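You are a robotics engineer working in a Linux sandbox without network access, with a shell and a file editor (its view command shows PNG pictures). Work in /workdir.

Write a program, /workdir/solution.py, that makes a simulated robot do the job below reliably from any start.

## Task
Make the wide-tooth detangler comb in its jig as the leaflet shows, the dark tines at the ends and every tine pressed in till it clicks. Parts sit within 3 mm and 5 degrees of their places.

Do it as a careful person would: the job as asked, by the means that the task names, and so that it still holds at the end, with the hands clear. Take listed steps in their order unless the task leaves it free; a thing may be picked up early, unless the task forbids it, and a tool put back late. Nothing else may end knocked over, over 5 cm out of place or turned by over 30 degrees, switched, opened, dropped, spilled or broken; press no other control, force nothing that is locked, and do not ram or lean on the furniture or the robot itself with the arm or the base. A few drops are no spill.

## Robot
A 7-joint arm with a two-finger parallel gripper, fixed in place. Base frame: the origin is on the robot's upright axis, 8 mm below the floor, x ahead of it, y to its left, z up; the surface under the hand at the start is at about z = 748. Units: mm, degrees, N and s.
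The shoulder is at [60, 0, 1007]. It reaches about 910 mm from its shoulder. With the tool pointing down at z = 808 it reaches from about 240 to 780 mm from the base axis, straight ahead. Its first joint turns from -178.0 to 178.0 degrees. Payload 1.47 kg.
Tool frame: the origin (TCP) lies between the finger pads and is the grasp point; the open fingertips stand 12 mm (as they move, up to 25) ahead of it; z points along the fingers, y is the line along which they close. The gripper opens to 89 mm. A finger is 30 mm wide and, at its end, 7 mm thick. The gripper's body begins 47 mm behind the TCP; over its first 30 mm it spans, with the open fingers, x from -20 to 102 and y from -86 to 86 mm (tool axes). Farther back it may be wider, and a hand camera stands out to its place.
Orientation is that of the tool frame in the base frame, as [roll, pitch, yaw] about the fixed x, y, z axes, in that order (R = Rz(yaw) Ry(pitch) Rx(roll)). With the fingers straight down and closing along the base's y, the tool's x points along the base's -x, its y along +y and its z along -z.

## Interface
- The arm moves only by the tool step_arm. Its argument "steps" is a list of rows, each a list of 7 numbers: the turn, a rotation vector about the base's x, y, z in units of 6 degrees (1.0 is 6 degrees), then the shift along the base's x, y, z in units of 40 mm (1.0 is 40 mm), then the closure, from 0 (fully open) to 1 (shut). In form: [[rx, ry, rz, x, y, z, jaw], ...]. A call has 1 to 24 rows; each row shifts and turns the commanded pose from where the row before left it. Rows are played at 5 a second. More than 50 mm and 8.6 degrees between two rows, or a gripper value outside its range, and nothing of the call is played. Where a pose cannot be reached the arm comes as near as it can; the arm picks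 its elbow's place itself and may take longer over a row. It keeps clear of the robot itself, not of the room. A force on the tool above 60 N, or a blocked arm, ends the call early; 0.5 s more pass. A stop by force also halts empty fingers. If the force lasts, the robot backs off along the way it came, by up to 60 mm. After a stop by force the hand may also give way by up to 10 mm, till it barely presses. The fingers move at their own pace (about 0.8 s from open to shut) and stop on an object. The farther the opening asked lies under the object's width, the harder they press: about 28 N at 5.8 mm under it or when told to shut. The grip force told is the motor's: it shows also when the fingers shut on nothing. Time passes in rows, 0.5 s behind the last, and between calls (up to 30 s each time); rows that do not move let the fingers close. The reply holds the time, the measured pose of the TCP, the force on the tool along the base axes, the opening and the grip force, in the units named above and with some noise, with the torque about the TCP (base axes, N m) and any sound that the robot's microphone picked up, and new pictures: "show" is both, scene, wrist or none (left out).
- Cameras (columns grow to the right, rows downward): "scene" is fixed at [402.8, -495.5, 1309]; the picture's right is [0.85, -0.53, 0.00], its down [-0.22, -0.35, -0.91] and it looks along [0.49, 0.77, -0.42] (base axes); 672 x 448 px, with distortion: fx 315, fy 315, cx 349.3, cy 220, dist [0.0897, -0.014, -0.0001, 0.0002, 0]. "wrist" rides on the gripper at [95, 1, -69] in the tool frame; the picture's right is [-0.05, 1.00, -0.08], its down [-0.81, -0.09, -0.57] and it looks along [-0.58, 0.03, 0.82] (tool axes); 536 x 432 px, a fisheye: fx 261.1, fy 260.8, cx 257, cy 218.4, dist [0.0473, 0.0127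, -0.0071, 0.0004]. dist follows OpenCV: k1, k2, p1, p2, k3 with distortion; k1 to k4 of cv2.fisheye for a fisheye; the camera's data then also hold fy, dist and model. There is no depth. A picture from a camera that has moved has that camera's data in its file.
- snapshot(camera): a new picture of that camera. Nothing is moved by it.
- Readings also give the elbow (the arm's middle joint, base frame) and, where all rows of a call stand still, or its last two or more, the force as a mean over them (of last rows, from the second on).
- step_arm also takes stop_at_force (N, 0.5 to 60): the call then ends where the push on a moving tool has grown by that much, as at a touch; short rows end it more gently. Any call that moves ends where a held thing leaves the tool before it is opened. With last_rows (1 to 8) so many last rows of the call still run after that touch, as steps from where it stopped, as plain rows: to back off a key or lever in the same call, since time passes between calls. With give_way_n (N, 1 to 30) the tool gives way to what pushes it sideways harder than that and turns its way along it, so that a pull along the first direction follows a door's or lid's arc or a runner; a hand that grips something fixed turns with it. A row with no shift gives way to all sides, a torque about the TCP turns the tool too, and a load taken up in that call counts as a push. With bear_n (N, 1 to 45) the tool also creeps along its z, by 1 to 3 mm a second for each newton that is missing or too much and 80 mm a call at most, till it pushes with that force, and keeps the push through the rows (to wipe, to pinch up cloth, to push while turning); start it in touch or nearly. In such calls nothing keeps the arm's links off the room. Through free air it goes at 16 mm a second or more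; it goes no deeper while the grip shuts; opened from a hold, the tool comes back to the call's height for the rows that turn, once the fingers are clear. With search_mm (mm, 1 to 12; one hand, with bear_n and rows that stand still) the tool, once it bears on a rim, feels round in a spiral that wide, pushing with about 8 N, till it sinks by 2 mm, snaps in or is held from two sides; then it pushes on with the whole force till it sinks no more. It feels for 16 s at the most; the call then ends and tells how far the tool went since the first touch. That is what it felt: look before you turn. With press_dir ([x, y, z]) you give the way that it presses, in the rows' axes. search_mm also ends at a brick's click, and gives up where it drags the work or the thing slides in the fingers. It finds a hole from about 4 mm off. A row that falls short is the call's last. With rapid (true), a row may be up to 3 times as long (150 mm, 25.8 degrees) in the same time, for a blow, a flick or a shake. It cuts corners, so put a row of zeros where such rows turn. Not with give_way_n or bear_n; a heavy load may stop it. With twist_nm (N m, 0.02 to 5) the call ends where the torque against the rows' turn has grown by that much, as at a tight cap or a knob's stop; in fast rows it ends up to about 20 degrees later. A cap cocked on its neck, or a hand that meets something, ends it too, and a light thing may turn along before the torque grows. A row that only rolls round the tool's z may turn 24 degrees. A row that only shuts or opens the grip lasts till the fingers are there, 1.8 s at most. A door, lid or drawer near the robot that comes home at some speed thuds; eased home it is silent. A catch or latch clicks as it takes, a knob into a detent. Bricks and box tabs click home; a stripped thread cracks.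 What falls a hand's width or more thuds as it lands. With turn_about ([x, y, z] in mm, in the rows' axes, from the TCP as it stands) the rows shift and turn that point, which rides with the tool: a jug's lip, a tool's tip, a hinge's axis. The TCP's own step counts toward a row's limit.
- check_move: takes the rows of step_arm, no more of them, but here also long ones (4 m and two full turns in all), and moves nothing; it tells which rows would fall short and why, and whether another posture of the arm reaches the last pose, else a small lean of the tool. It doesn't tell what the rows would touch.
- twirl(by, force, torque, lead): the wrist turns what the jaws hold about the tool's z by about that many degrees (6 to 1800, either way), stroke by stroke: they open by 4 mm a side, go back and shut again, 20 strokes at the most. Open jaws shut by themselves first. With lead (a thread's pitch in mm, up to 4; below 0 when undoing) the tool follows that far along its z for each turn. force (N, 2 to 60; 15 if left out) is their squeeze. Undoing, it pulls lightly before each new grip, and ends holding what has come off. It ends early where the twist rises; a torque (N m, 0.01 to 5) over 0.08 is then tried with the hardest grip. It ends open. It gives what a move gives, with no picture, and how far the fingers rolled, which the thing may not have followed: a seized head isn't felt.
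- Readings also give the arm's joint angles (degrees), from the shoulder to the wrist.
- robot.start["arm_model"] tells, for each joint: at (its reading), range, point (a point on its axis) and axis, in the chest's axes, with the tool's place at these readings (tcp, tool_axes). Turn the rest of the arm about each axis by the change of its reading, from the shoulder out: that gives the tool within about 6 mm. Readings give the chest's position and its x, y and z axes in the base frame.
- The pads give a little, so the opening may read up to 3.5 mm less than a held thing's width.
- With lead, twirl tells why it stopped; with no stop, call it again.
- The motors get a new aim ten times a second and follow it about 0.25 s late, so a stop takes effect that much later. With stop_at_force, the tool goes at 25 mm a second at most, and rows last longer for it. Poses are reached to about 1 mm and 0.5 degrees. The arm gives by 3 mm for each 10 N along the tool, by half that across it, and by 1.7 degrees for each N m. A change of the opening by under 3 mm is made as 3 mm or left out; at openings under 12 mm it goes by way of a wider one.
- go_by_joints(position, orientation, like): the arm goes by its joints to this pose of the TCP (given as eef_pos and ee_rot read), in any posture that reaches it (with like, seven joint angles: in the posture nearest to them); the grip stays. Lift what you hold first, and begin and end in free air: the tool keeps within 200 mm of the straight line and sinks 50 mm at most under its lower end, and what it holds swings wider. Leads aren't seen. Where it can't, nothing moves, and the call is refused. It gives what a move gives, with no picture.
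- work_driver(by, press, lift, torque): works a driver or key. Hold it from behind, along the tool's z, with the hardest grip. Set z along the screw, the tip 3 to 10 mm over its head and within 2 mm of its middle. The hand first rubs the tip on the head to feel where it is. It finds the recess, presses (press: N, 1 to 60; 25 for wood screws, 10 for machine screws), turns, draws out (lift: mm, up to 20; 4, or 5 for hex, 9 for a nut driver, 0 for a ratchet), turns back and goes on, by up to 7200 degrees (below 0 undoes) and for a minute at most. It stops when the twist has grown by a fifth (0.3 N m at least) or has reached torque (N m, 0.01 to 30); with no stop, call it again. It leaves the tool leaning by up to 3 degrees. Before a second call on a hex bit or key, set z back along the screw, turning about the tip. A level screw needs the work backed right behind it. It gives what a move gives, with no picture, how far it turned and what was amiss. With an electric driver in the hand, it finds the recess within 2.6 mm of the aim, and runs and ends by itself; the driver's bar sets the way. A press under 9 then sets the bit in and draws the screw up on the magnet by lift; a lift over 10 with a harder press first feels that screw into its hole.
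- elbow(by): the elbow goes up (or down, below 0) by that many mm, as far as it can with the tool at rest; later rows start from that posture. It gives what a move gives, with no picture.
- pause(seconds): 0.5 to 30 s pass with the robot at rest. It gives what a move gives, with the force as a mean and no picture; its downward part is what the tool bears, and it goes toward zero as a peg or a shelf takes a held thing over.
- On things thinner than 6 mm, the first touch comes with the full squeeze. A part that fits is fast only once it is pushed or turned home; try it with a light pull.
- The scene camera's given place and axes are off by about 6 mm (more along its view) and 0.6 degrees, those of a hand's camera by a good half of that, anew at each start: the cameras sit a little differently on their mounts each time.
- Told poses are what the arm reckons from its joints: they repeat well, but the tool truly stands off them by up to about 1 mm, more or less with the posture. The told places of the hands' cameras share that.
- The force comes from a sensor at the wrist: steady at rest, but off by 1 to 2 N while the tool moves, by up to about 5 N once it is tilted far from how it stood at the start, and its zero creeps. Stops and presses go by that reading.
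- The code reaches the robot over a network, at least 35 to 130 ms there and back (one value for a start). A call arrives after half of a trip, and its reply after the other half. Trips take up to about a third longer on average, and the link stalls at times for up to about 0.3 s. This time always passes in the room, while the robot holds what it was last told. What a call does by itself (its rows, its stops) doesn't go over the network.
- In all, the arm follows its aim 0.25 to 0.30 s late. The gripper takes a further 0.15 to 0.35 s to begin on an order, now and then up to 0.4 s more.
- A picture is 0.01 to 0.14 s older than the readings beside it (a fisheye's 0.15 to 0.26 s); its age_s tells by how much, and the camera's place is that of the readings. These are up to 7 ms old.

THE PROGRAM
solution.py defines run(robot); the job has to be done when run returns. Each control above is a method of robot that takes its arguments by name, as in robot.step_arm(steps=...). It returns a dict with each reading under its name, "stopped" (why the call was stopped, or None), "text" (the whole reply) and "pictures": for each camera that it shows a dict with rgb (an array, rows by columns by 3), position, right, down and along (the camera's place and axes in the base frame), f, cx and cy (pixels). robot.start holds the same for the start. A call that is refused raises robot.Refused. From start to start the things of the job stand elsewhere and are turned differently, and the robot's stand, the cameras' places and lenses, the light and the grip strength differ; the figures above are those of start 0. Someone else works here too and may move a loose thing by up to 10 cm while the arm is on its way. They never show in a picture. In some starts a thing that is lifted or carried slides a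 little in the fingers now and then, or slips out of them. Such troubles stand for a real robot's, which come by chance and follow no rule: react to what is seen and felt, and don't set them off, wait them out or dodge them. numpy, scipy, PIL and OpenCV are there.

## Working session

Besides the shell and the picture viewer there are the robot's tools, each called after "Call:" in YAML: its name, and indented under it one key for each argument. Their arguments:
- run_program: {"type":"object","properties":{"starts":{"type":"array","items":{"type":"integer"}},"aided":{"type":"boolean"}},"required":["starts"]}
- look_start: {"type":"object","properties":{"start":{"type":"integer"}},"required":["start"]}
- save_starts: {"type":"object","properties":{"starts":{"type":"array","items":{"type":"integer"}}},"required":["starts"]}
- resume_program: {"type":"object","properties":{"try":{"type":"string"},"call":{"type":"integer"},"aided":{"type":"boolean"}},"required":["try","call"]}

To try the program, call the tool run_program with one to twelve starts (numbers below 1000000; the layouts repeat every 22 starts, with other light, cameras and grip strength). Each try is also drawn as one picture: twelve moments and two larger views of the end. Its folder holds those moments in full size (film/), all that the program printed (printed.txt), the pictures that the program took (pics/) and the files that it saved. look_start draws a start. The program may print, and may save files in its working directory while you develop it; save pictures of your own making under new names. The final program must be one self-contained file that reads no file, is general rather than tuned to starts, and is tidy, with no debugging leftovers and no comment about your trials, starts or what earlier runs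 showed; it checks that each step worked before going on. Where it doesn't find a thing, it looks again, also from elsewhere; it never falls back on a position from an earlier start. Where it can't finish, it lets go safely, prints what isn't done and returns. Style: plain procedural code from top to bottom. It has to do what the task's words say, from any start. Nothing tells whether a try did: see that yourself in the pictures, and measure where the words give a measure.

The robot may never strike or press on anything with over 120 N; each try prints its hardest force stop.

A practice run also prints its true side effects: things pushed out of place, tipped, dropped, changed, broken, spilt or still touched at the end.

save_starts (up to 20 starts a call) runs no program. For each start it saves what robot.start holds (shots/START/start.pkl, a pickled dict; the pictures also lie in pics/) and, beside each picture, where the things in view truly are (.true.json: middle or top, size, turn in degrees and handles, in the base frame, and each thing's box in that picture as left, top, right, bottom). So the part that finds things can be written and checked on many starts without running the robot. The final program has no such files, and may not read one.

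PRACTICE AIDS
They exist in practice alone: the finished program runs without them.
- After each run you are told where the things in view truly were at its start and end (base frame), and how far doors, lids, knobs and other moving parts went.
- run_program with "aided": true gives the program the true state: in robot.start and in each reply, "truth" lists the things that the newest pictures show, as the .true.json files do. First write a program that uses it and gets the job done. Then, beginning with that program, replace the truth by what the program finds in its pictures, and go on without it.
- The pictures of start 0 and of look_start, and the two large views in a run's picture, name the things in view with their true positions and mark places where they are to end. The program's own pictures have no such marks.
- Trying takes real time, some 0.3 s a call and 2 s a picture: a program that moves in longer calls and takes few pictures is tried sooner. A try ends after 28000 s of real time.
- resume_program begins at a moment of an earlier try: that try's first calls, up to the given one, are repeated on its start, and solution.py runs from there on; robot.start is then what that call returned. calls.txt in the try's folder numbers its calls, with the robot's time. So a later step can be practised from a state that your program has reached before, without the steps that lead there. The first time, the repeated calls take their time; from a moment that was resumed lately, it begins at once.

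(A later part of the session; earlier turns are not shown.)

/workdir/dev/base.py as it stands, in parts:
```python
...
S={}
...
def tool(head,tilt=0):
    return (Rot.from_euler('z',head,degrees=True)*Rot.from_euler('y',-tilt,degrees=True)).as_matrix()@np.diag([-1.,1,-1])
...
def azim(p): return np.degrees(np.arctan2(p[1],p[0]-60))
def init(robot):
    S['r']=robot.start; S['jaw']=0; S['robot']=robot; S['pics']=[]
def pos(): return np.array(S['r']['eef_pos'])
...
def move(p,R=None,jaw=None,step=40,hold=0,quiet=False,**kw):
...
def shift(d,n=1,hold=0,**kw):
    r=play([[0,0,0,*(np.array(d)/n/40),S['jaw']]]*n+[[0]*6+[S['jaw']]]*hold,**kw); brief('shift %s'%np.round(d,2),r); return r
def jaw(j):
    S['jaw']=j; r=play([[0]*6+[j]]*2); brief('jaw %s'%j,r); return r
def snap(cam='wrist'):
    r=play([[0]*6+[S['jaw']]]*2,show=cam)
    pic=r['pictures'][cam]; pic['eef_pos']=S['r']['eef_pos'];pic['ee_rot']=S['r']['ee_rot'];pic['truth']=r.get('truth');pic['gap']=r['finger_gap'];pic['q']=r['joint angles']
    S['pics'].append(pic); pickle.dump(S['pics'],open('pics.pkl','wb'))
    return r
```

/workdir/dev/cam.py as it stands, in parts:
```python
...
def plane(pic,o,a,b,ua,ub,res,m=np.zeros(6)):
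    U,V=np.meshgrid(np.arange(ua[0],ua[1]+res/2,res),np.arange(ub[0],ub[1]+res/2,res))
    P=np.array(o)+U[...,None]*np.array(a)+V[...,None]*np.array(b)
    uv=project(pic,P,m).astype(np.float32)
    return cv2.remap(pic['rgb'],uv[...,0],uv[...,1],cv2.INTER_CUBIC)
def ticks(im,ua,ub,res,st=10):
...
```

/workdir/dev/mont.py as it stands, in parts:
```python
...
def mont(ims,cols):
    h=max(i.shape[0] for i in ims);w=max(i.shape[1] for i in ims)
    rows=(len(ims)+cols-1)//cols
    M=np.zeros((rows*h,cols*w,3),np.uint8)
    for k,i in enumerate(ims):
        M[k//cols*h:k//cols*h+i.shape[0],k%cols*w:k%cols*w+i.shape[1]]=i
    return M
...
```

View /workdir/tmp/a.jpg

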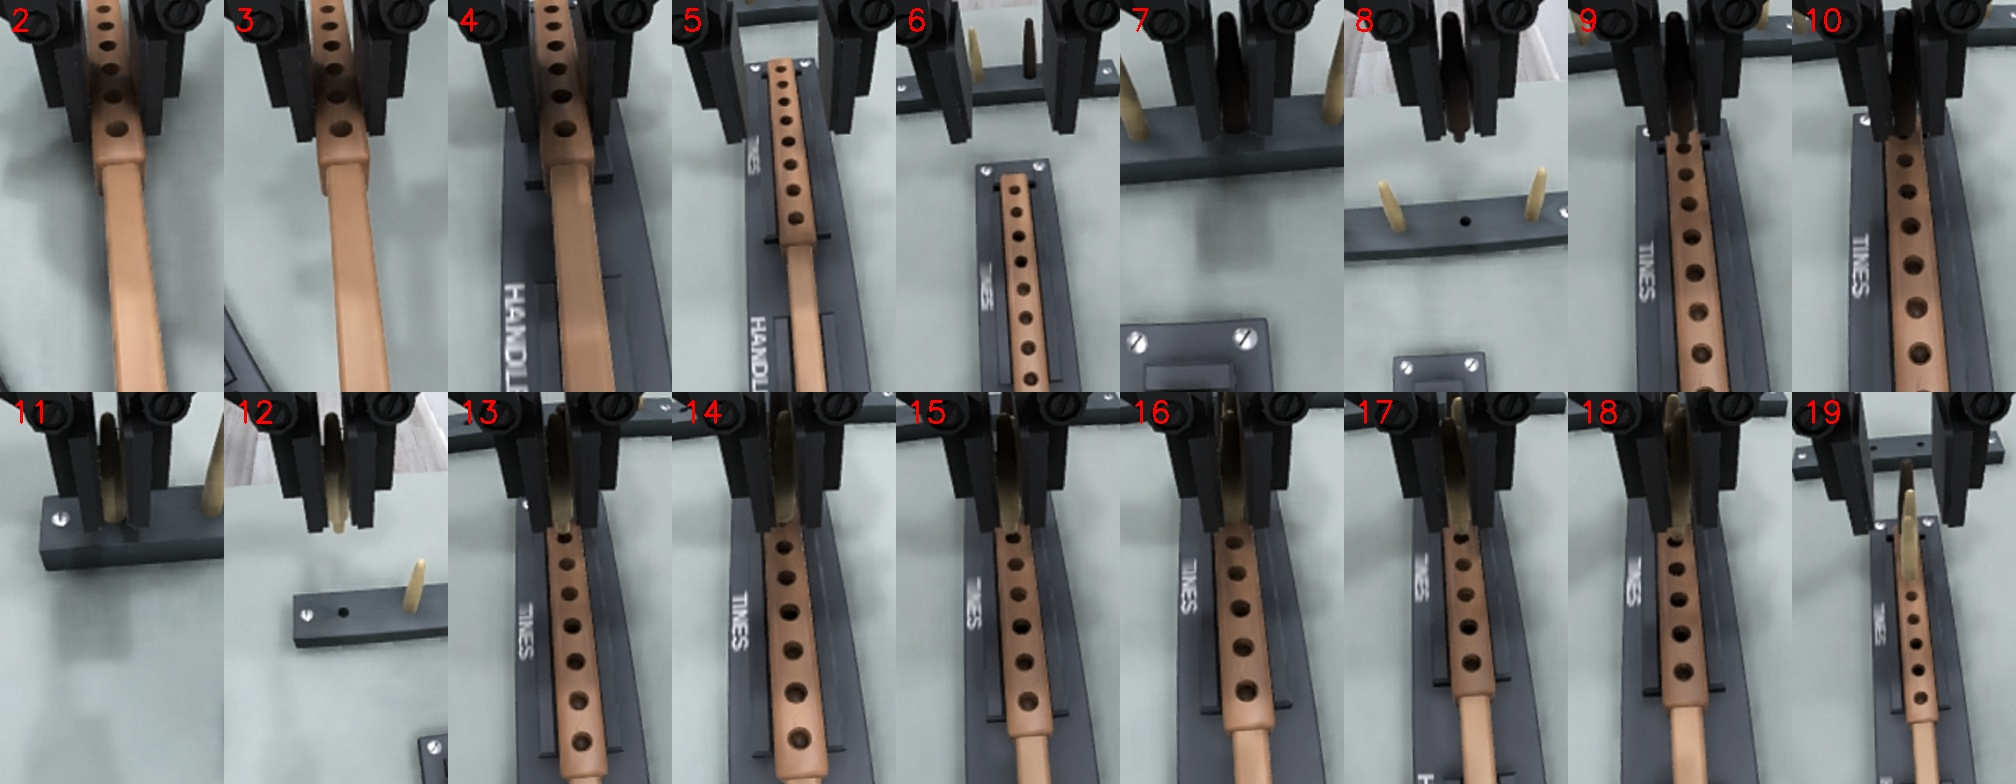

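```bash
cd /workdir; sed -n 14,28p runs/006_start0/calls.txt | tr '\n' ';'; cat dev/base.py > solution.py; cat >> solution.py <<'E'
def fine(p,R):
    move(p,R,quiet=True)
    for k in range(4):
        if np.abs(pos()-p)[:2].max()<.25: break
        move(p,R,quiet=True)
def unit(a): return np.array([np.cos(np.radians(a)),np.sin(np.radians(a)),0])
Z=np.array([0,0,1.])
def run(robot):
    init(robot);S['jaw']=.7
    move([600,218,880],tool(90),quiet=True)
    for k,x in enumerate(([620.95,418],[540.95,418.67],[580.95,418.3],[539.7,18.6],[579.7,18.6])):
        R=tool(90)
        p=np.array([*x,804.6])-unit(90)*8
        move(p+Z*75,R,jaw=.75,quiet=True); fine(p,R); jaw(1); 
        move(p+Z*75,R,quiet=True,step=15)
        t=np.array([600.5,218.4,804.6+13])+unit(89.8)*(88-14.35*k-8)
        move(t+Z*72,R,quiet=True); fine(t+Z*14,R)
        shift([0,0,-14],14,stop_at_force=5)
        p0=pos()
        if k in(0,3):
            for i in range(14):
                F=np.array(S['r']['force']); d=-unit(azim(p0))*.28*2.5+.2*F*[1,1,0]-2.5*Z
                r=shift(d)
                if r['force'][2]>44 or 'heard' in r: break
        elif k==1: shift([0,0,0],15,bear_n=30,give_way_n=1)
        elif k==2: shift([0,0,0],15,bear_n=30)
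        else: shift([0,0,0],15,bear_n=30,search_mm=3)
        jaw(.75); r=shift([0,0,85],3)
    r=snap()
    for t in r['truth']:
        if 'tine' in t['name']: print(t['centre'],t['tilt'])
E
```

```text
14 16.9 s step_arm;15 21.3 s step_arm;16 22.4 s step_arm;17 23.2 s step_arm;18 24.1 s step_arm;19 24.9 s step_arm;20 25.9 s step_arm;21 29.0 s step_arm;22 30.0 s step_arm;23 32.0 s step_arm;24 33.3 s step_arm;25 34.4 s step_arm;26 36.2 s step_arm;27 38.0 s step_arm;28 39.6 s step_arm;
```

Call:
resume_program:
  try: "runs/006_start0"
  call: 25
  aided: true

```text
start 0: the program ran to its end; ended at 174 s after 88 calls; force stops 0; side effects: none; picture: runs/007_start0/film.png
truly, at the start (base frame, mm): comb spine middle [504.0, 275.0, 759.0], turned 59.0 degrees; end tine middle [621.0, 418.0, 784.0], turned -90.0 degrees; comb tine middle [541.0, 418.0, 782.0], turned -90.0 degrees; comb tine middle [581.0, 418.0, 782.0], turned -90.0 degrees; comb tine middle [661.0, 418.0, 782.0], turned -90.0 degrees; comb tine middle [539.0, 18.0, 782.0], turned -90.0 degrees; comb tine middle [620.0, 18.0, 782.0], turned -90.0 degrees; comb tine middle [580.0, 18.0, 782.0], turned -90.0 degrees; end tine middle [660.0, 18.0, 784.0], turned -90.0 degrees
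truly, at the end (base frame, mm): comb spine middle [600.0, 218.0, 766.0], turned -90.0 degrees; end tine middle [601.0, 306.0, 796.0], turned -91.0 degrees; comb tine middle [601.0, 292.0, 794.0], turned -90.0 degrees; comb tine middle [601.0, 278.0, 795.0], turned -90.0 degrees; comb tine middle [600.0, 263.0, 794.0], turned -124.0 degrees; comb tine middle [620.0, 18.0, 782.0], turned -90.0 degrees; comb tine middle [603.0, 220.0, 780.0], turned 9.0 degrees; end tine middle [660.0, 18.0, 784.0], turned -90.0 degrees; comb leaflet middle [837.0, 176.0, 875.0], turned -89.0 degrees; lavender roller bottle middle [655.0, -65.0, 777.0], turned -141.0 degrees; rosemary roller bottle middle [535.0, -107.0, 777.0], turned -147.0 degrees; jojoba roller bottle middle [457.0, -96.0, 777.0], turned -27.0 degrees; rosehip roller bottle middle [601.0, -146.0, 777.0], turned -108.0 degrees
, 271.8, 805.4] [-180.0, 0.9, -89.6] F [-10.2, -3.1, 24.8] gap 8.7 28.0 ['mean force: [-7.9, -2.87, 22.67]', 'heard: snap']
jaw 0.75 [601.0, 271.3, 805.4] [180.0, 1.0, -89.7] F [0.2, 0.0, 0.5] gap 22.3 0.0 ['mean force: [0.22, 0.08, 0.75]']
shift [ 0  0 85] [600.0, 270.6, 874.4] [-179.8, 0.3, -89.6] F [0.1, 0.4, 0.2] gap 22.3 0.0 []
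jaw 1 [539.8, 10.8, 804.6] [-179.7, 0.1, -89.9] F [0.2, -0.2, 0.3] gap 8.7 28.4 ['mean force: [0.27, -0.13, 0.3]']
shift [  0   0 -14] [601.3, 255.9, 824.1] [179.6, -0.3, -89.6] F [-0.6, 0.0, 2.4] gap 8.7 28.2 ["stopped in row 12: the force on the tool changed by as much as was asked; the commanded pose now lies on the row's line, as far along as the tool got"]
shift [-0.75 -0.3  -2.5 ] [600.6, 255.6, 824.1] [179.8, -0.2, -89.6] F [0.4, 0.1, 4.8] gap 8.7 27.7 []
shift [-0.55 -0.28 -2.5 ] [600.5, 255.6, 823.1] [179.8, -0.1, -89.6] F [-0.3, -0.1, 6.9] gap 8.7 28.4 []
shift [-0.69 -0.32 -2.5 ] [600.4, 255.4, 821.8] [180.0, 0.1, -89.6] F [-0.3, 0.5, 8.8] gap 8.7 28.0 []
shift [-0.69 -0.2  -2.5 ] [600.1, 255.5, 821.2] [-179.7, 0.0, -89.7] F [-0.6, -0.5, 11.7] gap 8.7 27.4 []
shift [-0.75 -0.4  -2.5 ] [600.0, 255.4, 820.8] [-179.6, 0.2, -89.7] F [-0.2, 0.3, 13.5] gap 8.7 28.0 []
shift [-0.67 -0.24 -2.5 ] [599.8, 255.4, 816.4] [-179.5, 0.1, -89.8] F [3.0, 0.7, 9.7] gap 8.7 28.1 ['heard: snap']
jaw 0.75 [599.7, 255.4, 816.4] [-179.4, 0.1, -89.8] F [0.2, 0.2, 0.3] gap 22.3 0.1 ['mean force: [0.43, 0.16, 0.43]']
shift [ 0  0 85] [595.8, 253.6, 893.7] [179.8, -0.5, -89.8] F [-0.2, -0.3, 0.1] gap 22.3 0.1 []
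jaw 1 [579.8, 10.0, 805.3] [-180.0, -0.1, -89.7] F [0.3, 0.4, 0.7] gap 8.7 28.1 ['mean force: [0.3, 0.32, 0.67]']
shift [  0   0 -14] [601.1, 240.3, 825.8] [179.6, 0.1, -89.9] F [0.1, -0.2, 1.7] gap 8.7 27.4 ["stopped in row 11: the force on the tool changed by as much as was asked; the commanded pose now lies on the row's line, as far along as the tool got"]
shift [0 0 0] [600.9, 239.9, 821.3] [-180.0, 0.1, -89.6] F [1.4, -2.5, 9.2] gap 8.5 27.7 ['mean force: [-0.49, 0.24, 7.91]', 'the tool went since the first touch: [-0.5, -0.5, -3.8]']
jaw 0.75 [600.9, 239.9, 822.7] [-180.0, 0.1, -89.6] F [0.4, 0.3, 0.4] gap 22.3 0.0 ['mean force: [0.41, 0.23, 0.94]']
shift [ 0  0 85] [598.1, 240.7, 900.1] [-179.9, 0.1, -88.7] F [0.8, 0.2, 0.3] gap 22.3 0.1 []
[601.0, 306.0, 796.0] 0
[601.0, 292.0, 794.0] 0
[601.0, 278.0, 795.0] 0
[661.0, 418.0, 782.0] 0
[600.0, 263.0, 794.0] 0
[620.0, 18.0, 782.0] 0
[603.0, 220.0, 780.0] 91
[660.0, 18.0, 784.0] 0
```

```bash
cd /workdir; sed -e 's/the force on the tool changed.*got/F/' -e 's/\[-\?1[78][0-9.]*, [-0-9.]*, [-0-9.]*\]//' -e 's/gap.*28\..//' runs/007*/printed.txt | cut -c1-320 | head -22
```

```text
jaw 1 [621.0, 409.9, 804.0]  F [0.0, -0.3, 0.2]  ['mean force: [-0.01, -0.27, 0.28]']
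shift [  0   0 -14] [600.9, 298.8, 824.0]  F [-0.4, 0.6, 2.5] gap 10.3 27.4 ["stopped in row 12: F"]
shift [-0.69 -0.22 -2.5 ] [600.7, 298.7, 823.7]  F [0.3, 0.5, 4.9] gap 10.3 27.6 []
shift [-0.55 -0.24 -2.5 ] [600.5, 298.7, 823.0]  F [-0.4, 0.1, 7.1] gap 10.3 27.8 []
shift [-0.69 -0.32 -2.5 ] [600.6, 298.6, 821.6]  F [-0.1, 0.8, 8.7] gap 10.3 27.9 []
shift [-0.63 -0.18 -2.5 ] [600.4, 298.3, 821.2]  F [0.4, 0.1, 10.7] gap 10.3 27.8 []
shift [-0.53 -0.32 -2.5 ] [600.3, 298.0, 820.3]  F [-0.2, 0.9, 13.2]  []
shift [-0.65 -0.16 -2.5 ] [599.9, 298.2, 816.0]  F [1.5, 1.0, 10.5] gap 10.3 27.5 ['heard: snap']
jaw 0.75 [599.9, 298.1, 816.0]  F [0.0, 0.2, 0.7] gap 22.1 0.1 ['mean force: [0.05, 0.32, 0.94]']
shift [ 0  0 85] [596.8, 297.1, 893.8]  F [0.1, 0.1, 0.4] gap 22.1 0.1 []
jaw 1 [541.4, 410.5, 804.1]  F [0.6, 0.2, 0.3]  ['mean force: [0.49, 0.09, 0.37]']
shift [  0   0 -14] [601.3, 284.1, 824.5]  F [-0.1, 0.0, 1.8]  ["stopped in row 11: F"]
shift [0 0 0] [601.5, 283.6, 804.5]  F [-0.5, -0.5, 26.3] gap 8.7 27.9 ['mean force: [-1.95, -0.99, 21.53]', 'heard: snap']
jaw 0.75 [601.3, 283.6, 804.5]  F [0.2, -0.2, 0.6] gap 22.3 0.0 ['mean force: [0.17, -0.18, 0.83]']
shift [ 0  0 85] [593.8, 282.0, 869.2]  F [-0.2, 0.0, 0.5] gap 22.3 0.0 []
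jaw 1 [580.6, 410.8, 805.2]  F [0.2, -0.4, 0.3] gap 8.7 27.4 ['mean force: [0.1, -0.28, 0.23]']
shift [  0   0 -14] [600.8, 270.4, 824.0]  F [-0.1, 0.1, 2.2] gap 8.7 27.8 ["stopped in row 13: F"]
shift [0 0 0] [601.5, 271.8, 805.4]  F [-10.2, -3.1, 24.8]  ['mean force: [-7.9, -2.87, 22.67]', 'heard: snap']
jaw 0.75 [601.0, 271.3, 805.4]  F [0.2, 0.0, 0.5] gap 22.3 0.0 ['mean force: [0.22, 0.08, 0.75]']
shift [ 0  0 85] [600.0, 270.6, 874.4]  F [0.1, 0.4, 0.2] gap 22.3 0.0 []
jaw 1 [539.8, 10.8, 804.6]  F [0.2, -0.2, 0.3]  ['mean force: [0.27, -0.13, 0.3]']
shift [  0   0 -14] [601.3, 255.9, 824.1]  F [-0.6, 0.0, 2.4]  ["stopped in row 12: F"]
```

Call:
save_starts:
  starts: [22,23,31,44,1000,1001,5003,70009]

```text
shots/22: start.pkl, pics/000_scene.true.json, pics/000_wrist.true.json
shots/23: start.pkl, pics/000_scene.true.json, pics/000_wrist.true.json
shots/31: start.pkl, pics/000_scene.true.json, pics/000_wrist.true.json
shots/44: start.pkl, pics/000_scene.true.json, pics/000_wrist.true.json
shots/1000: start.pkl, pics/000_scene.true.json, pics/000_wrist.true.json
shots/1001: start.pkl, pics/000_scene.true.json, pics/000_wrist.true.json
shots/5003: start.pkl, pics/000_scene.true.json, pics/000_wrist.true.json
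shots/70009: start.pkl, pics/000_scene.true.json, pics/000_wrist.true.json
```

```bash
cd /workdir; cat > dev/t2.py <<'E'
from cam import *
import json
P=pickle.load(open('runs/006_start0/pics.pkl','rb'));m,X=pickle.load(open('tmp/ba0.pkl','rb'))
ims=[]
for i in (8,9,12,13,15):
    p=P[i];R=Rot.from_euler('xyz',p['ee_rot'],degrees=True).as_matrix()
    ims.append(ticks(plane(p,p['eef_pos']+R@[-8,0,0],R[:,1],R[:,2],(-14,14),(-20,70),.12,m),(-14,14),(-20,70),.12))
cv2.imwrite('tmp/a.jpg',((np.hstack(ims)/255)**.7*255).astype(np.uint8))
for s in [22,23,31,44,1000,1001,5003,70009]:
  for k in (s,s%22):
    d=pickle.load(open(f'shots/{k}/start.pkl','rb'))
    T=json.load(open(f'shots/{k}/pics/000_scene.true.json'))['things']
    w=d['pictures']['wrist'];R=Rot.from_euler('xyz',d['ee_rot'],degrees=True).as_matrix()
    print(k,d['eef_pos'],[(t['centre'],t['size'][0],t['yaw']) for t in T if t['name']=='comb spine'],[t['centre'][:2] for t in T if t['name']=='end tine'],(w['position']-d['eef_pos'])@R,w['along']@R,w['f'])
E
python3 dev/t2.py
```

```text
22 [405.0, 75.6, 1094.6] [([504.0, 276.0, 759.0], 201.0, 59.0)] [[621.0, 418.0], [660.0, 18.0]] [ 86.5  -4.8 -69. ] [-0.53 -0.04  0.85] 255.3
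0 [419.0, 331.1, 1014.3] [([504.0, 275.0, 759.0], 201.0, 59.0)] [[621.0, 418.0], [660.0, 18.0]] [ 94.7   0.2 -69.5] [-0.58  0.03  0.82] 261.1
23 [363.6, 126.7, 1009.7] [([574.0, -6.0, 748.0], 225.0, -164.0)] [[767.0, 30.0], [383.0, 174.0]] [ 85.78  -2.5  -64.5 ] [-0.58 -0.04  0.82] 249.9
1 [456.2, -79.6, 1037.8] [([574.0, -6.0, 748.0], 225.0, -164.0)] [[767.0, 31.0], [383.0, 174.0]] [ 94.09   3.36 -69.2 ] [-0.45  0.06  0.89] 241.3
31 [222.4, -286.2, 1084.7] [([469.0, -153.0, 761.0], 207.0, -56.0)] [[835.0, -152.0], [522.0, -405.0]] [ 87.2   0.4 -69.1] [-0.59  0.01  0.81] 264.7
9 [458.4, 59.3, 991.0] [([469.0, -153.0, 761.0], 207.0, -56.0)] [[835.0, -152.0], [522.0, -405.0]] [ 88.42  -0.93 -63.4 ] [-0.56  0.01  0.83] 262.1
44 [220.8, 353.8, 1022.7] [([504.0, 276.0, 759.0], 201.0, 59.0)] [[621.0, 418.0], [660.0, 18.0]] [ 84.49   3.6  -63.35] [-0.45 -0.03  0.89] 254.4
0 [419.0, 331.1, 1014.3] [([504.0, 275.0, 759.0], 201.0, 59.0)] [[621.0, 418.0], [660.0, 18.0]] [ 94.7   0.2 -69.5] [-0.58  0.03  0.82] 261.1
1000 [441.5, -298.8, 1001.0] [([592.0, 177.0, 760.0], 218.0, 101.0)] [[633.0, -127.0], [675.0, -138.0]] [ 88.01  -0.3  -63.35] [-0.5   0.02  0.87] 275.8
10 [423.2, 325.7, 1015.6] [([592.0, 177.0, 760.0], 218.0, 101.0)] [[633.0, -127.0], [675.0, -138.0]] [ 91.6  -4.7 -66.3] [-0.48 -0.04  0.88] 253.7
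1001 [458.8, -62.0, 1020.4] [([711.0, 181.0, 751.0], 225.0, 84.0)] [[637.0, 399.0], [673.0, -2.0]] [ 88.3   3.4 -65.2] [-0.5  -0.07  0.86] 256.1
11 [419.9, -202.8, 1083.5] [([711.0, 181.0, 751.0], 225.0, 84.0)] [[637.0, 399.0], [673.0, -2.0]] [ 93.4  -3.7 -68.3] [-0.46 -0.02  0.89] 239.8
5003 [312.1, -407.7, 1024.2] [([469.0, -153.0, 761.0], 207.0, -56.0)] [[835.0, -152.0], [522.0, -405.0]] [ 84.1   0.1 -64.9] [-0.49  0.05  0.87] 263.0
9 [458.4, 59.3, 991.0] [([469.0, -153.0, 761.0], 207.0, -56.0)] [[835.0, -152.0], [522.0, -405.0]] [ 88.42  -0.93 -63.4 ] [-0.56  0.01  0.83] 262.1
70009 [244.8, 400.7, 988.2] [([548.0, 119.0, 747.0], 208.0, -85.0)] [[677.0, 304.0], [637.0, 312.0]] [ 87.3  -3.4 -68.1] [-0.57  0.02  0.82] 260.0
5 [429.3, 318.1, 1038.6] [([548.0, 119.0, 747.0], 208.0, -85.0)] [[677.0, 304.0], [637.0, 312.0]] [ 94.21   3.05 -66.49] [-0.49 -0.06  0.87] 253.7
```

View /workdir/tmp/a.jpg

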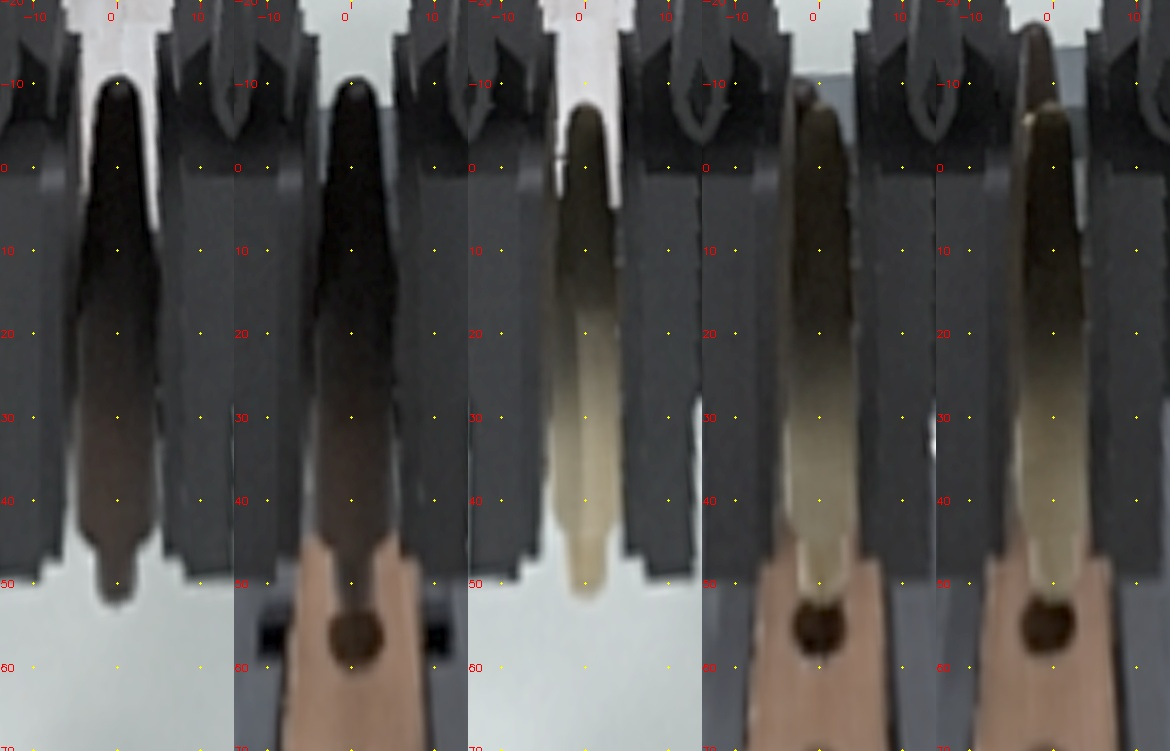

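```bash
cd /workdir; mkdir -p src; cat > src/10_camera.py <<'E'
# ---------------------------------------------------------------- geometry and cameras

def unit(angle):
    """Level unit vector at an angle in degrees."""
    return np.array([np.cos(np.radians(angle)), np.sin(np.radians(angle)), 0.0])


def angle_of(vector):
    return np.degrees(np.arctan2(vector[1], vector[0]))


def wrap(angle):
    return (angle + 180.0) % 360.0 - 180.0


def turn(rotvec):
    return Rotation.from_rotvec(rotvec, degrees=True).as_matrix()


def rotvec_of(matrix):
    return Rotation.from_matrix(matrix).as_rotvec(degrees=True)


def camera_pose(pic, mount):
    """Place and axes of a picture's camera; mount is the hand camera's mounting error."""
    axes = np.array([pic["right"], pic["down"], pic["along"]]).T
    if not pic["on_hand"]:
        return np.array(pic["position"]), axes
    return pic["position"] + axes @ mount[:3], axes @ turn(mount[3:])


def to_pixels(pic, local):
    """Pixels of points given in the camera's axes, and their angles off its axis."""
    k = pic["dist"]
    across = np.hypot(local[..., 0], local[..., 1]) + 1e-9
    angle = np.arctan2(across, local[..., 2])
    if pic["model"] == "fisheye":
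        t = np.minimum(angle, 1.6)
        radius = t * (1 + k[0] * t**2 + k[1] * t**4 + k[2] * t**6 + k[3] * t**8)
    else:
        t = np.tan(np.minimum(angle, 1.1))
        radius = t * (1 + k[0] * t**2 + k[1] * t**4 + k[4] * t**6)
    column = pic["cx"] + pic["f"] * radius * local[..., 0] / across
    row = pic["cy"] + pic["fy"] * radius * local[..., 1] / across
    return np.stack([column, row], -1), np.degrees(angle)


def project(pic, mount, points):
    origin, axes = camera_pose(pic, mount)
    return to_pixels(pic, (points - origin) @ axes)[0]


def box_points(x_range, y_range, z_range, spacing=6.0):
    ticks = [np.linspace(a, b, int(abs(b - a) / spacing) + 2) for a, b in (x_range, y_range, z_range)]
    return np.stack(np.meshgrid(*ticks), -1).reshape(-1, 3)


def clear_pixels(pic, mount):
    """Mask of the pixels that show the room rather than the gripper or the lens's rim."""
    mask = np.ones(pic["rgb"].shape[:2], np.uint8)
    if pic["on_hand"]:
        half = pic["gap"] / 2
        tip = np.interp(pic["gap"], [0, 30, 60, 89], [24.5, 24.8, 21.5, 12])
        parts = [box_points((-30, 38), (-54, 54), (-80, -50))]
        for side in (-1, 1):
            pad = box_points((-15, 15), (half, half + 8), (tip - 36, tip))
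            knuckle = box_points((-17, 17), (half + 1, half + 19), (tip - 52, tip - 28))
            link = box_points((-17, 17), (14, half + 44), (-70, tip - 66))
            parts += [part * [1, side, 1] for part in (np.vstack([pad, knuckle]), np.vstack([knuckle, link]))]
        for part in parts:
            outline = project(pic, mount, pic["tcp"] + part @ pic["tool"].T)
            cv2.fillConvexPoly(mask, cv2.convexHull(outline.round().astype(np.int32)), 0)
    return mask


def sample(pic, mount, points):
    """Colours at a 2-D array of points, and which of those points the picture shows."""
    origin, axes = camera_pose(pic, mount)
    pixels, angle = to_pixels(pic, (points - origin) @ axes)
    pixels = pixels.astype(np.float32)
    colours = cv2.remap(pic["rgb"].astype(np.float32), pixels, None, cv2.INTER_CUBIC)
    shown = cv2.remap(pic["clear"], pixels, None, cv2.INTER_NEAREST) > 0
    return np.clip(colours, 0, 255), shown & (angle < VIEW_LIMIT)


def level_grid(centre, half, step, angle=0.0):
    """Square grid of points on a level plane; its columns run along the angle."""
    ticks = np.arange(-round(half / step), round(half / step) + 1) * step
    return centre + ticks[None, :, None] * unit(angle) + ticks[:, None, None] * unit(angle + 90)


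def picture_of(reply, camera, mount):
    pic = dict(reply["pictures"][camera], on_hand=camera == "wrist", gap=reply["finger_gap"])
    pic["tcp"], pic["tool"] = pose_of(reply)
    pic["clear"] = clear_pixels(pic, mount)
    return pic


def pose_of(reply):
    return np.array(reply["eef_pos"], float), Rotation.from_euler("xyz", reply["ee_rot"], degrees=True).as_matrix()


E
cat > src/00_head.py <<'E'
"""Assembles the wide-tooth detangler comb: the spine into its jig, then eight tines from tip to handle."""
from types import SimpleNamespace

import cv2
import numpy as np
from scipy.optimize import least_squares
from scipy.spatial.transform import Rotation

UP = np.array([0.0, 0.0, 1.0])

# The robot (mm, degrees).
SHOULDER = np.array([60.0, 0.0, 1007.0])
WRIST_BACK, WRIST_SIDE = 247.0, 76.0    # the wrist's centre from the TCP: along the tool, and across it
ARM_SPAN = 638.0                        # shoulder to wrist, a little short of full stretch
FINGERTIP = 24.6                        # ahead of the TCP when the jaws are nearly shut
FULL_GAP = 89.0
VIEW_LIMIT = 56.0
TABLE_GUESS = 742.0

# The fixture and the parts at size 1; the true size is measured. "Along" points from the middle
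# of the jig to its TINES end, "front" to the side with the lettering; heights are over the table.
JIG_SCREW = np.array([117.75, 17.25, 7.7])
RACK_ALONG, RACK_SCREW, RACK_SCREW_HEIGHT = 200.0, 82.0, 16.0
SCREW_RADIUS = 3.3
HOLES = 88.0 - 14.35 * np.arange(8)     # along the spine from its middle, in the leaflet's order
HOLE_RADIUS = 3.4
SPINE_HEIGHT = 21.0


E
cat > src/20_find.py <<'E'
# ---------------------------------------------------------------- finding things in pictures

def bar_kernel(length, width, margin, angle, step, offset=0.0):
    """Weights that compare a bar with its border; offset shifts the bar across its length."""
    grid = level_grid(np.zeros(3), np.hypot(length / 2 + margin, abs(offset) + width / 2 + margin), step)
    outside = np.maximum(abs(grid @ unit(angle)) - length / 2, abs(grid @ unit(angle + 90) - offset) - width / 2)
    inner, border = outside <= 0, (outside > margin / 3) & (outside <= margin)
    return (inner / inner.sum() - border / border.sum()).astype(np.float32)


def best_places(scores, grid, angles, count, apart):
    """The best few (score, point, angle) of one score map per angle, some way apart."""
    best, which = np.max(scores, 0), np.argmax(scores, 0)
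    places = []
    for _ in range(count):
        cell = np.unravel_index(best.argmax(), best.shape)
        places.append((best[cell], grid[cell], angles[which[cell]]))
        best[np.linalg.norm(grid - grid[cell], axis=-1) < apart] = -1
    return places


def guess_fixture(pics, mount):
    """Likely places of the dark jig with a rack across each end: (score, middle, angle)."""
    step = 5.0
    grid = level_grid(np.array([SHOULDER[0], 0.0, TABLE_GUESS + 8]), 1000, step)
    total, seen = 0.0, 0.0
    for pic in pics:
        colours, shown = sample(pic, mount, grid)
        light = np.log(colours.max(-1) * shown + 8)
        around = cv2.morphologyEx(light, cv2.MORPH_CLOSE, cv2.getStructuringElement(cv2.MORPH_ELLIPSE, (19, 19)))
        total = total + np.clip((around - light - 0.15) / 0.35, 0, 1) * shown
        seen = seen + shown
    dark = cv2.GaussianBlur((total / np.maximum(seen, 1)).astype(np.float32), (0, 0), 1.0)
    angles = np.arange(0.0, 180.0, 3.0)
    scores = []
    for angle in angles:
        jig = cv2.filter2D(dark, -1, bar_kernel(250, 45, 30, angle, step))
        rack = cv2.dilate(cv2.filter2D(dark, -1, bar_kernel(180, 30, 30, angle + 90, step)), np.ones((5, 5)))
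        shift = np.round(unit(angle)[1::-1] * RACK_ALONG / step).astype(int)
        parts = np.clip([jig, np.roll(rack, shift, (0, 1)), np.roll(rack, -shift, (0, 1))], 0.02, 1)
        scores.append(np.cbrt(parts.prod(0)))
    return best_places(scores, grid - 8 * UP, angles, 3, 100)


E
cat > dev/build.sh <<'E'
cd /workdir; cat src/*.py > dev/sol.py
E
sh dev/build.sh; cat > dev/t_guess.py <<'E'
from sol import *
import pickle,json,os,time
np.set_printoptions(precision=2,suppress=True,linewidth=160)
from mont import mont
ims=[]
for s in sorted(map(int,os.listdir('shots'))):
    d=pickle.load(open(f'shots/{s}/start.pkl','rb'))
    T={tuple(t['centre']) for c in ('scene','wrist') for t in json.load(open(f'shots/{s%22}/pics/000_{c}.true.json'))['things'] if 'tine' in t['name']}
    c=np.mean(list(T),0);m=np.zeros(6)
    pics=[picture_of(d,k,m) for k in ('scene','wrist')]
    out=[]
    t=time.time()
    for ps in (pics[:1],pics[1:],pics):
        g=guess_fixture(ps,m); out.append('%.2f/%.2f err %3.0f'%(g[0][0],g[1][0],np.linalg.norm((g[0][1]-c)[:2])))
    print(s,out,round(time.time()-t,1))
    if s in (0,1,2,5,8,13):
        p=pics[1];im=p['rgb'][...,::-1].copy();cv2.drawContours(im,cv2.findContours(p['clear'],1,1)[0],-1,(0,0,255),1)
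        cv2.circle(im,(int(p['cx']),int(p['cy'])),int(to_pixels(p,np.array([np.tan(np.radians(56)),0,1]))[0][0]-p['cx']),(0,255,0)); ims.append(im[200:])
cv2.imwrite('tmp/a.jpg',mont(ims,3))
E
python3 dev/t_guess.py
```

```text
0 ['0.82/0.37 err   3', '0.86/0.24 err   6', '0.83/0.32 err   3'] 2.5
1 ['0.80/0.34 err  13', '0.73/0.26 err   9', '0.72/0.30 err   6'] 2.5
2 ['0.87/0.35 err   9', '0.48/0.30 err   3', '0.77/0.36 err   2'] 2.8
3 ['0.74/0.36 err  22', '0.80/0.33 err   8', '0.74/0.26 err   4'] 2.9
4 ['0.89/0.39 err  14', '0.35/0.20 err  84', '0.85/0.39 err   9'] 2.8
5 ['0.86/0.36 err  20', '0.88/0.32 err   8', '0.83/0.32 err  14'] 2.8
6 ['0.89/0.34 err   9', '0.28/0.22 err 497', '0.80/0.30 err  11'] 2.8
7 ['0.86/0.40 err  28', '0.85/0.30 err  14', '0.73/0.35 err  21'] 2.8
8 ['0.88/0.35 err   4', '0.23/0.21 err 935', '0.87/0.35 err   4'] 2.8
9 ['0.79/0.38 err   8', '0.52/0.25 err   6', '0.69/0.39 err   8'] 2.8
10 ['0.76/0.41 err  14', '0.69/0.29 err  10', '0.69/0.37 err   3'] 2.8
11 ['0.87/0.42 err   7', '0.80/0.36 err   4', '0.80/0.39 err   5'] 2.8
12 ['0.81/0.36 err  14', '0.57/0.45 err   7', '0.77/0.36 err  10'] 2.8
13 ['0.87/0.37 err  10', '0.29/0.28 err  24', '0.83/0.33 err  10'] 2.8
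14 ['0.81/0.43 err   6', '0.43/0.26 err  20', '0.71/0.37 err   2'] 2.9
15 ['0.86/0.44 err   3', '0.57/0.27 err   8', '0.85/0.35 err   4'] 2.9
16 ['0.82/0.45 err  18', '0.83/0.25 err  11', '0.81/0.35 err  12'] 2.9
17 ['0.89/0.34 err   8', '0.86/0.29 err   6', '0.86/0.36 err   3'] 3.0
18 ['0.83/0.37 err  25', '0.78/0.22 err   4', '0.51/0.37 err  14'] 2.8
19 ['0.82/0.40 err  29', '0.34/0.28 err 422', '0.80/0.40 err  24'] 2.7
20 ['0.87/0.36 err   3', '0.46/0.24 err  23', '0.82/0.36 err   3'] 2.8
21 ['0.84/0.36 err  23', '0.87/0.31 err   7', '0.72/0.36 err  12'] 3.0
22 ['0.88/0.32 err  16', '0.88/0.33 err  10', '0.81/0.30 err   9'] 3.0
23 ['0.78/0.33 err  16', '0.82/0.26 err  10', '0.71/0.30 err   6'] 2.8
31 ['0.82/0.49 err  19', '0.88/0.38 err   6', '0.80/0.42 err  12'] 2.5
44 ['0.83/0.34 err   2', '0.29/0.25 err  13', '0.77/0.34 err   6'] 2.5
1000 ['0.84/0.36 err  13', '0.82/0.37 err  14', '0.67/0.36 err   4'] 2.6
1001 ['0.83/0.43 err  16', '0.81/0.35 err   5', '0.78/0.39 err  10'] 2.9
5003 ['0.82/0.44 err  27', '0.43/0.43 err 210', '0.68/0.33 err  20'] 2.9
70009 ['0.87/0.32 err   4', '0.38/0.22 err  28', '0.77/0.28 err   7'] 2.8
```

View /workdir/tmp/a.jpg

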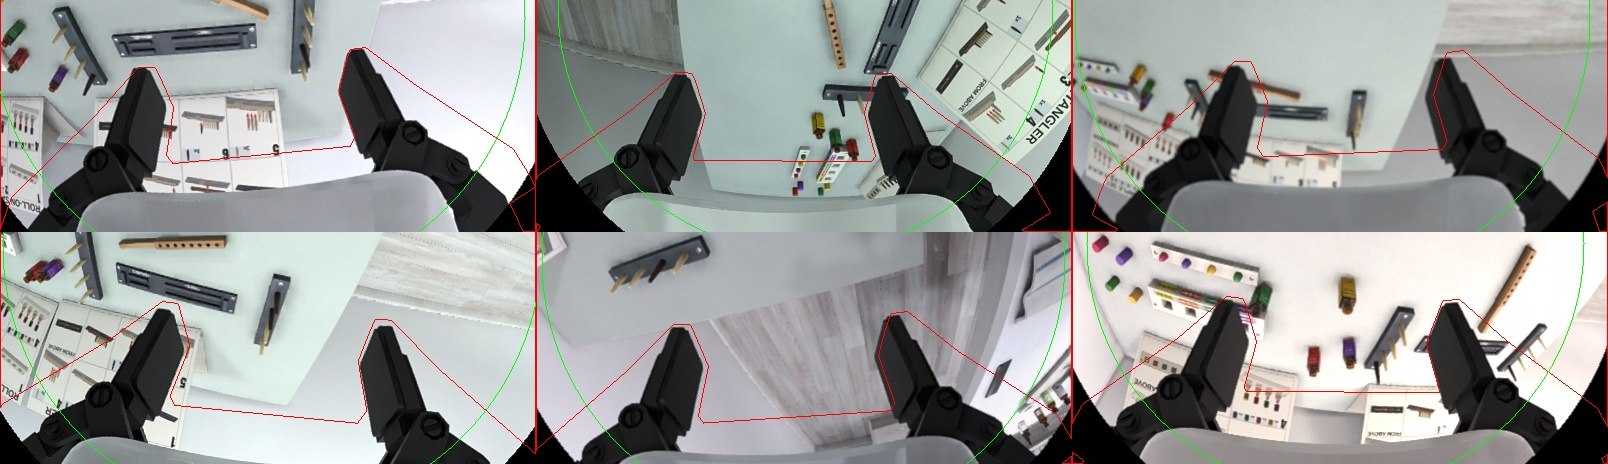

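```bash
cd /workdir; cat > src/40_motion.py <<'E'
# ---------------------------------------------------------------- moving the arm

def tool_axes(heading, tilt=0.0, lean=0.0):
    """Tool pointing down with its camera looking toward the heading.

    Tilt swings the fingertips forward (the camera sinks), lean swings them to the left.
    """
    return turn(UP * heading) @ turn([lean, 0, 0]) @ turn([0, -tilt, 0]) @ np.diag([-1.0, 1.0, -1.0])


def heading_of(tool):
    return angle_of(tool[:, 1]) - 90.0


def azimuth_of(point):
    return angle_of(point - SHOULDER)


def stretch(tcp, tool):
    """Distance from the shoulder to the wrist that a pose asks for."""
    offset = (SHOULDER - tcp) @ tool
    return np.hypot(offset[2] + WRIST_BACK, np.hypot(offset[0], offset[1]) - WRIST_SIDE)


def within_reach(tcp, tool, span=ARM_SPAN):
    """The point, drawn toward the robot on its level as far as the arm needs."""
    for _ in range(200):
        if stretch(tcp, tool) <= span:
            break
        tcp = tcp - 2.0 * unit(azimuth_of(tcp))
    return tcp


def play(job, rows, **options):
    """Plays rows of (turn in degrees, shift in mm) at the present jaw setting."""
    steps = [[*map(float, np.asarray(spin) / 6), *map(float, np.asarray(shift) / 40), job.jaw] for spin, shift in rows]
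    for first in range(0, len(steps), 24):
        take_reading(job, job.robot.step_arm(steps=steps[first:first + 24], **options))
        if job.reply["stopped"] or "stopped in row" in job.reply["text"] or "out of reach" in job.reply["text"]:
            return False
    return True


def take_reading(job, reply):
    job.reply = reply
    job.tcp, job.tool = pose_of(reply)


def rest(job, rows=2, **options):
    play(job, [(np.zeros(3), np.zeros(3))] * rows, **options)


def set_gap(job, gap):
    job.jaw = float(np.clip(1 - gap / FULL_GAP, 0, 1))
    rest(job)


def path_rows(job, tcp, tool, pace):
    """Rows to a pose: a straight line kept within reach, the wrist rolling the way that it has room for."""
    heading = heading_of(job.tool)
    roll = job.reply["joint angles"][6] + wrap(azimuth_of(tcp) - azimuth_of(job.tcp))
    swing = wrap(heading_of(tool) - heading)
    if abs(swing) > 15:
        swing = roll - wrap(roll - swing)
    upright = turn(-UP * heading) @ job.tool
    tipping = rotvec_of(turn(-UP * (heading + swing)) @ tool @ upright.T)
    count = int(max(np.linalg.norm(tcp - job.tcp) / pace, np.hypot(np.linalg.norm(tipping), swing) / 7.5)) + 1
    inmost = min(330.0, *(np.linalg.norm((end - SHOULDER)[:2]) for end in (job.tcp, tcp)))
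    span = max(ARM_SPAN, stretch(job.tcp, job.tool), stretch(tcp, tool)) + 1
    poses = [(job.tcp, job.tool)]
    for share in np.arange(1, count + 1) / count:
        axes = turn(UP * (heading + swing * share)) @ turn(tipping * share) @ upright
        point = job.tcp + (tcp - job.tcp) * share
        point = point + unit(azimuth_of(point)) * max(0.0, inmost - np.linalg.norm((point - SHOULDER)[:2]))
        poses.append((within_reach(point, axes, span), axes))
    return [(rotvec_of(b[1] @ a[1].T), b[0] - a[0]) for a, b in zip(poses, poses[1:])]


def move(job, tcp, tool=None, pace=35.0, **options):
    """Moves to a pose at pace mm a row; False if the move ended early."""
    return play(job, path_rows(job, tcp, job.tool if tool is None else tool, pace), **options)


def look(job):
    rest(job, show="wrist")
    return picture_of(job.reply, "wrist", job.mount)


def view_pose(target, heading, tilt, distance):
    """A pose from which the hand camera has the target in the free part of its picture."""
    tool = tool_axes(heading, tilt)
    return within_reach(target - tool @ (CAMERA + distance * VIEW_RAY), tool, ARM_SPAN - 8), tool


def straighten_posture(job):
    """Brings the elbow over the line from the shoulder to the hand, where the joints have most room."""
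    azimuth = azimuth_of(job.tcp)
    orientation = Rotation.from_matrix(tool_axes(azimuth + 90)).as_euler("xyz", degrees=True)
    try:
        take_reading(job, job.robot.go_by_joints(position=job.tcp.tolist(), orientation=orientation.tolist(),
                                                 like=[float(azimuth), 0, 0, 100, 0, 80, 90]))
    except job.robot.Refused as refusal:
        print("keeping the arm's posture:", refusal)


E
sed -i 's/^VIEW_LIMIT = 56.0/CAMERA = np.array([90.0, 0.0, -66.0])   # roughly, in the tool frame\nVIEW_RAY = np.array([-0.375, 0.0, 0.927])\nVIEW_LIMIT = 56.0/' src/00_head.py
sed -i 's/box_points((-30, 38), (-54, 54), (-80, -50))/box_points((-30, 38), (-54, 54), (-80, -53))/' src/10_camera.py
sh dev/build.sh; cat dev/sol.py > solution.py; cat >> solution.py <<'E'
import pickle
def run(robot):
    job=SimpleNamespace(robot=robot,jaw=0.0,mount=np.zeros(6)); take_reading(job,robot.start)
    sc,c,a=guess_fixture([picture_of(robot.start,'scene',job.mount)],job.mount)[0]
    pics=[]
    def snap():
        p=look(job); p['truth']=job.reply['truth']; p['q']=job.reply['joint angles']; pics.append(p)
    def go(p,R):
        if not move(job,p,R): print('SHORT',job.reply['text'])
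    go(np.r_[job.tcp[:2],1090],job.tool)
    if abs(job.reply['joint angles'][2])>20: straighten_posture(job); print(job.reply['joint angles'],job.reply['time'])
    az=azimuth_of(c); a=az+(a-az)%180
    p,R=view_pose(c+30*unit(a+90),a,-12,380); go(within_reach(np.r_[p[:2],1090],R),R); go(p,R); snap()
    for rel,tilt,al,d in ((40,-15,0,280),(40,15,150,260),(100,0,-150,220),(160,-10,0,260),(220,15,-100,270),(280,-10,100,240),(100,0,150,210)):
        go(*view_pose(c+al*unit(a),az+rel,tilt,d)); snap()
    t=[t for p in pics for t in p['truth'] if t['name']=='comb spine'][-1]
    go(*view_pose(np.array(t['centre']),a,-5,240)); snap()
    pickle.dump((c,a,pics),open('pics.pkl','wb'))
E
```

```text
(no output)
```

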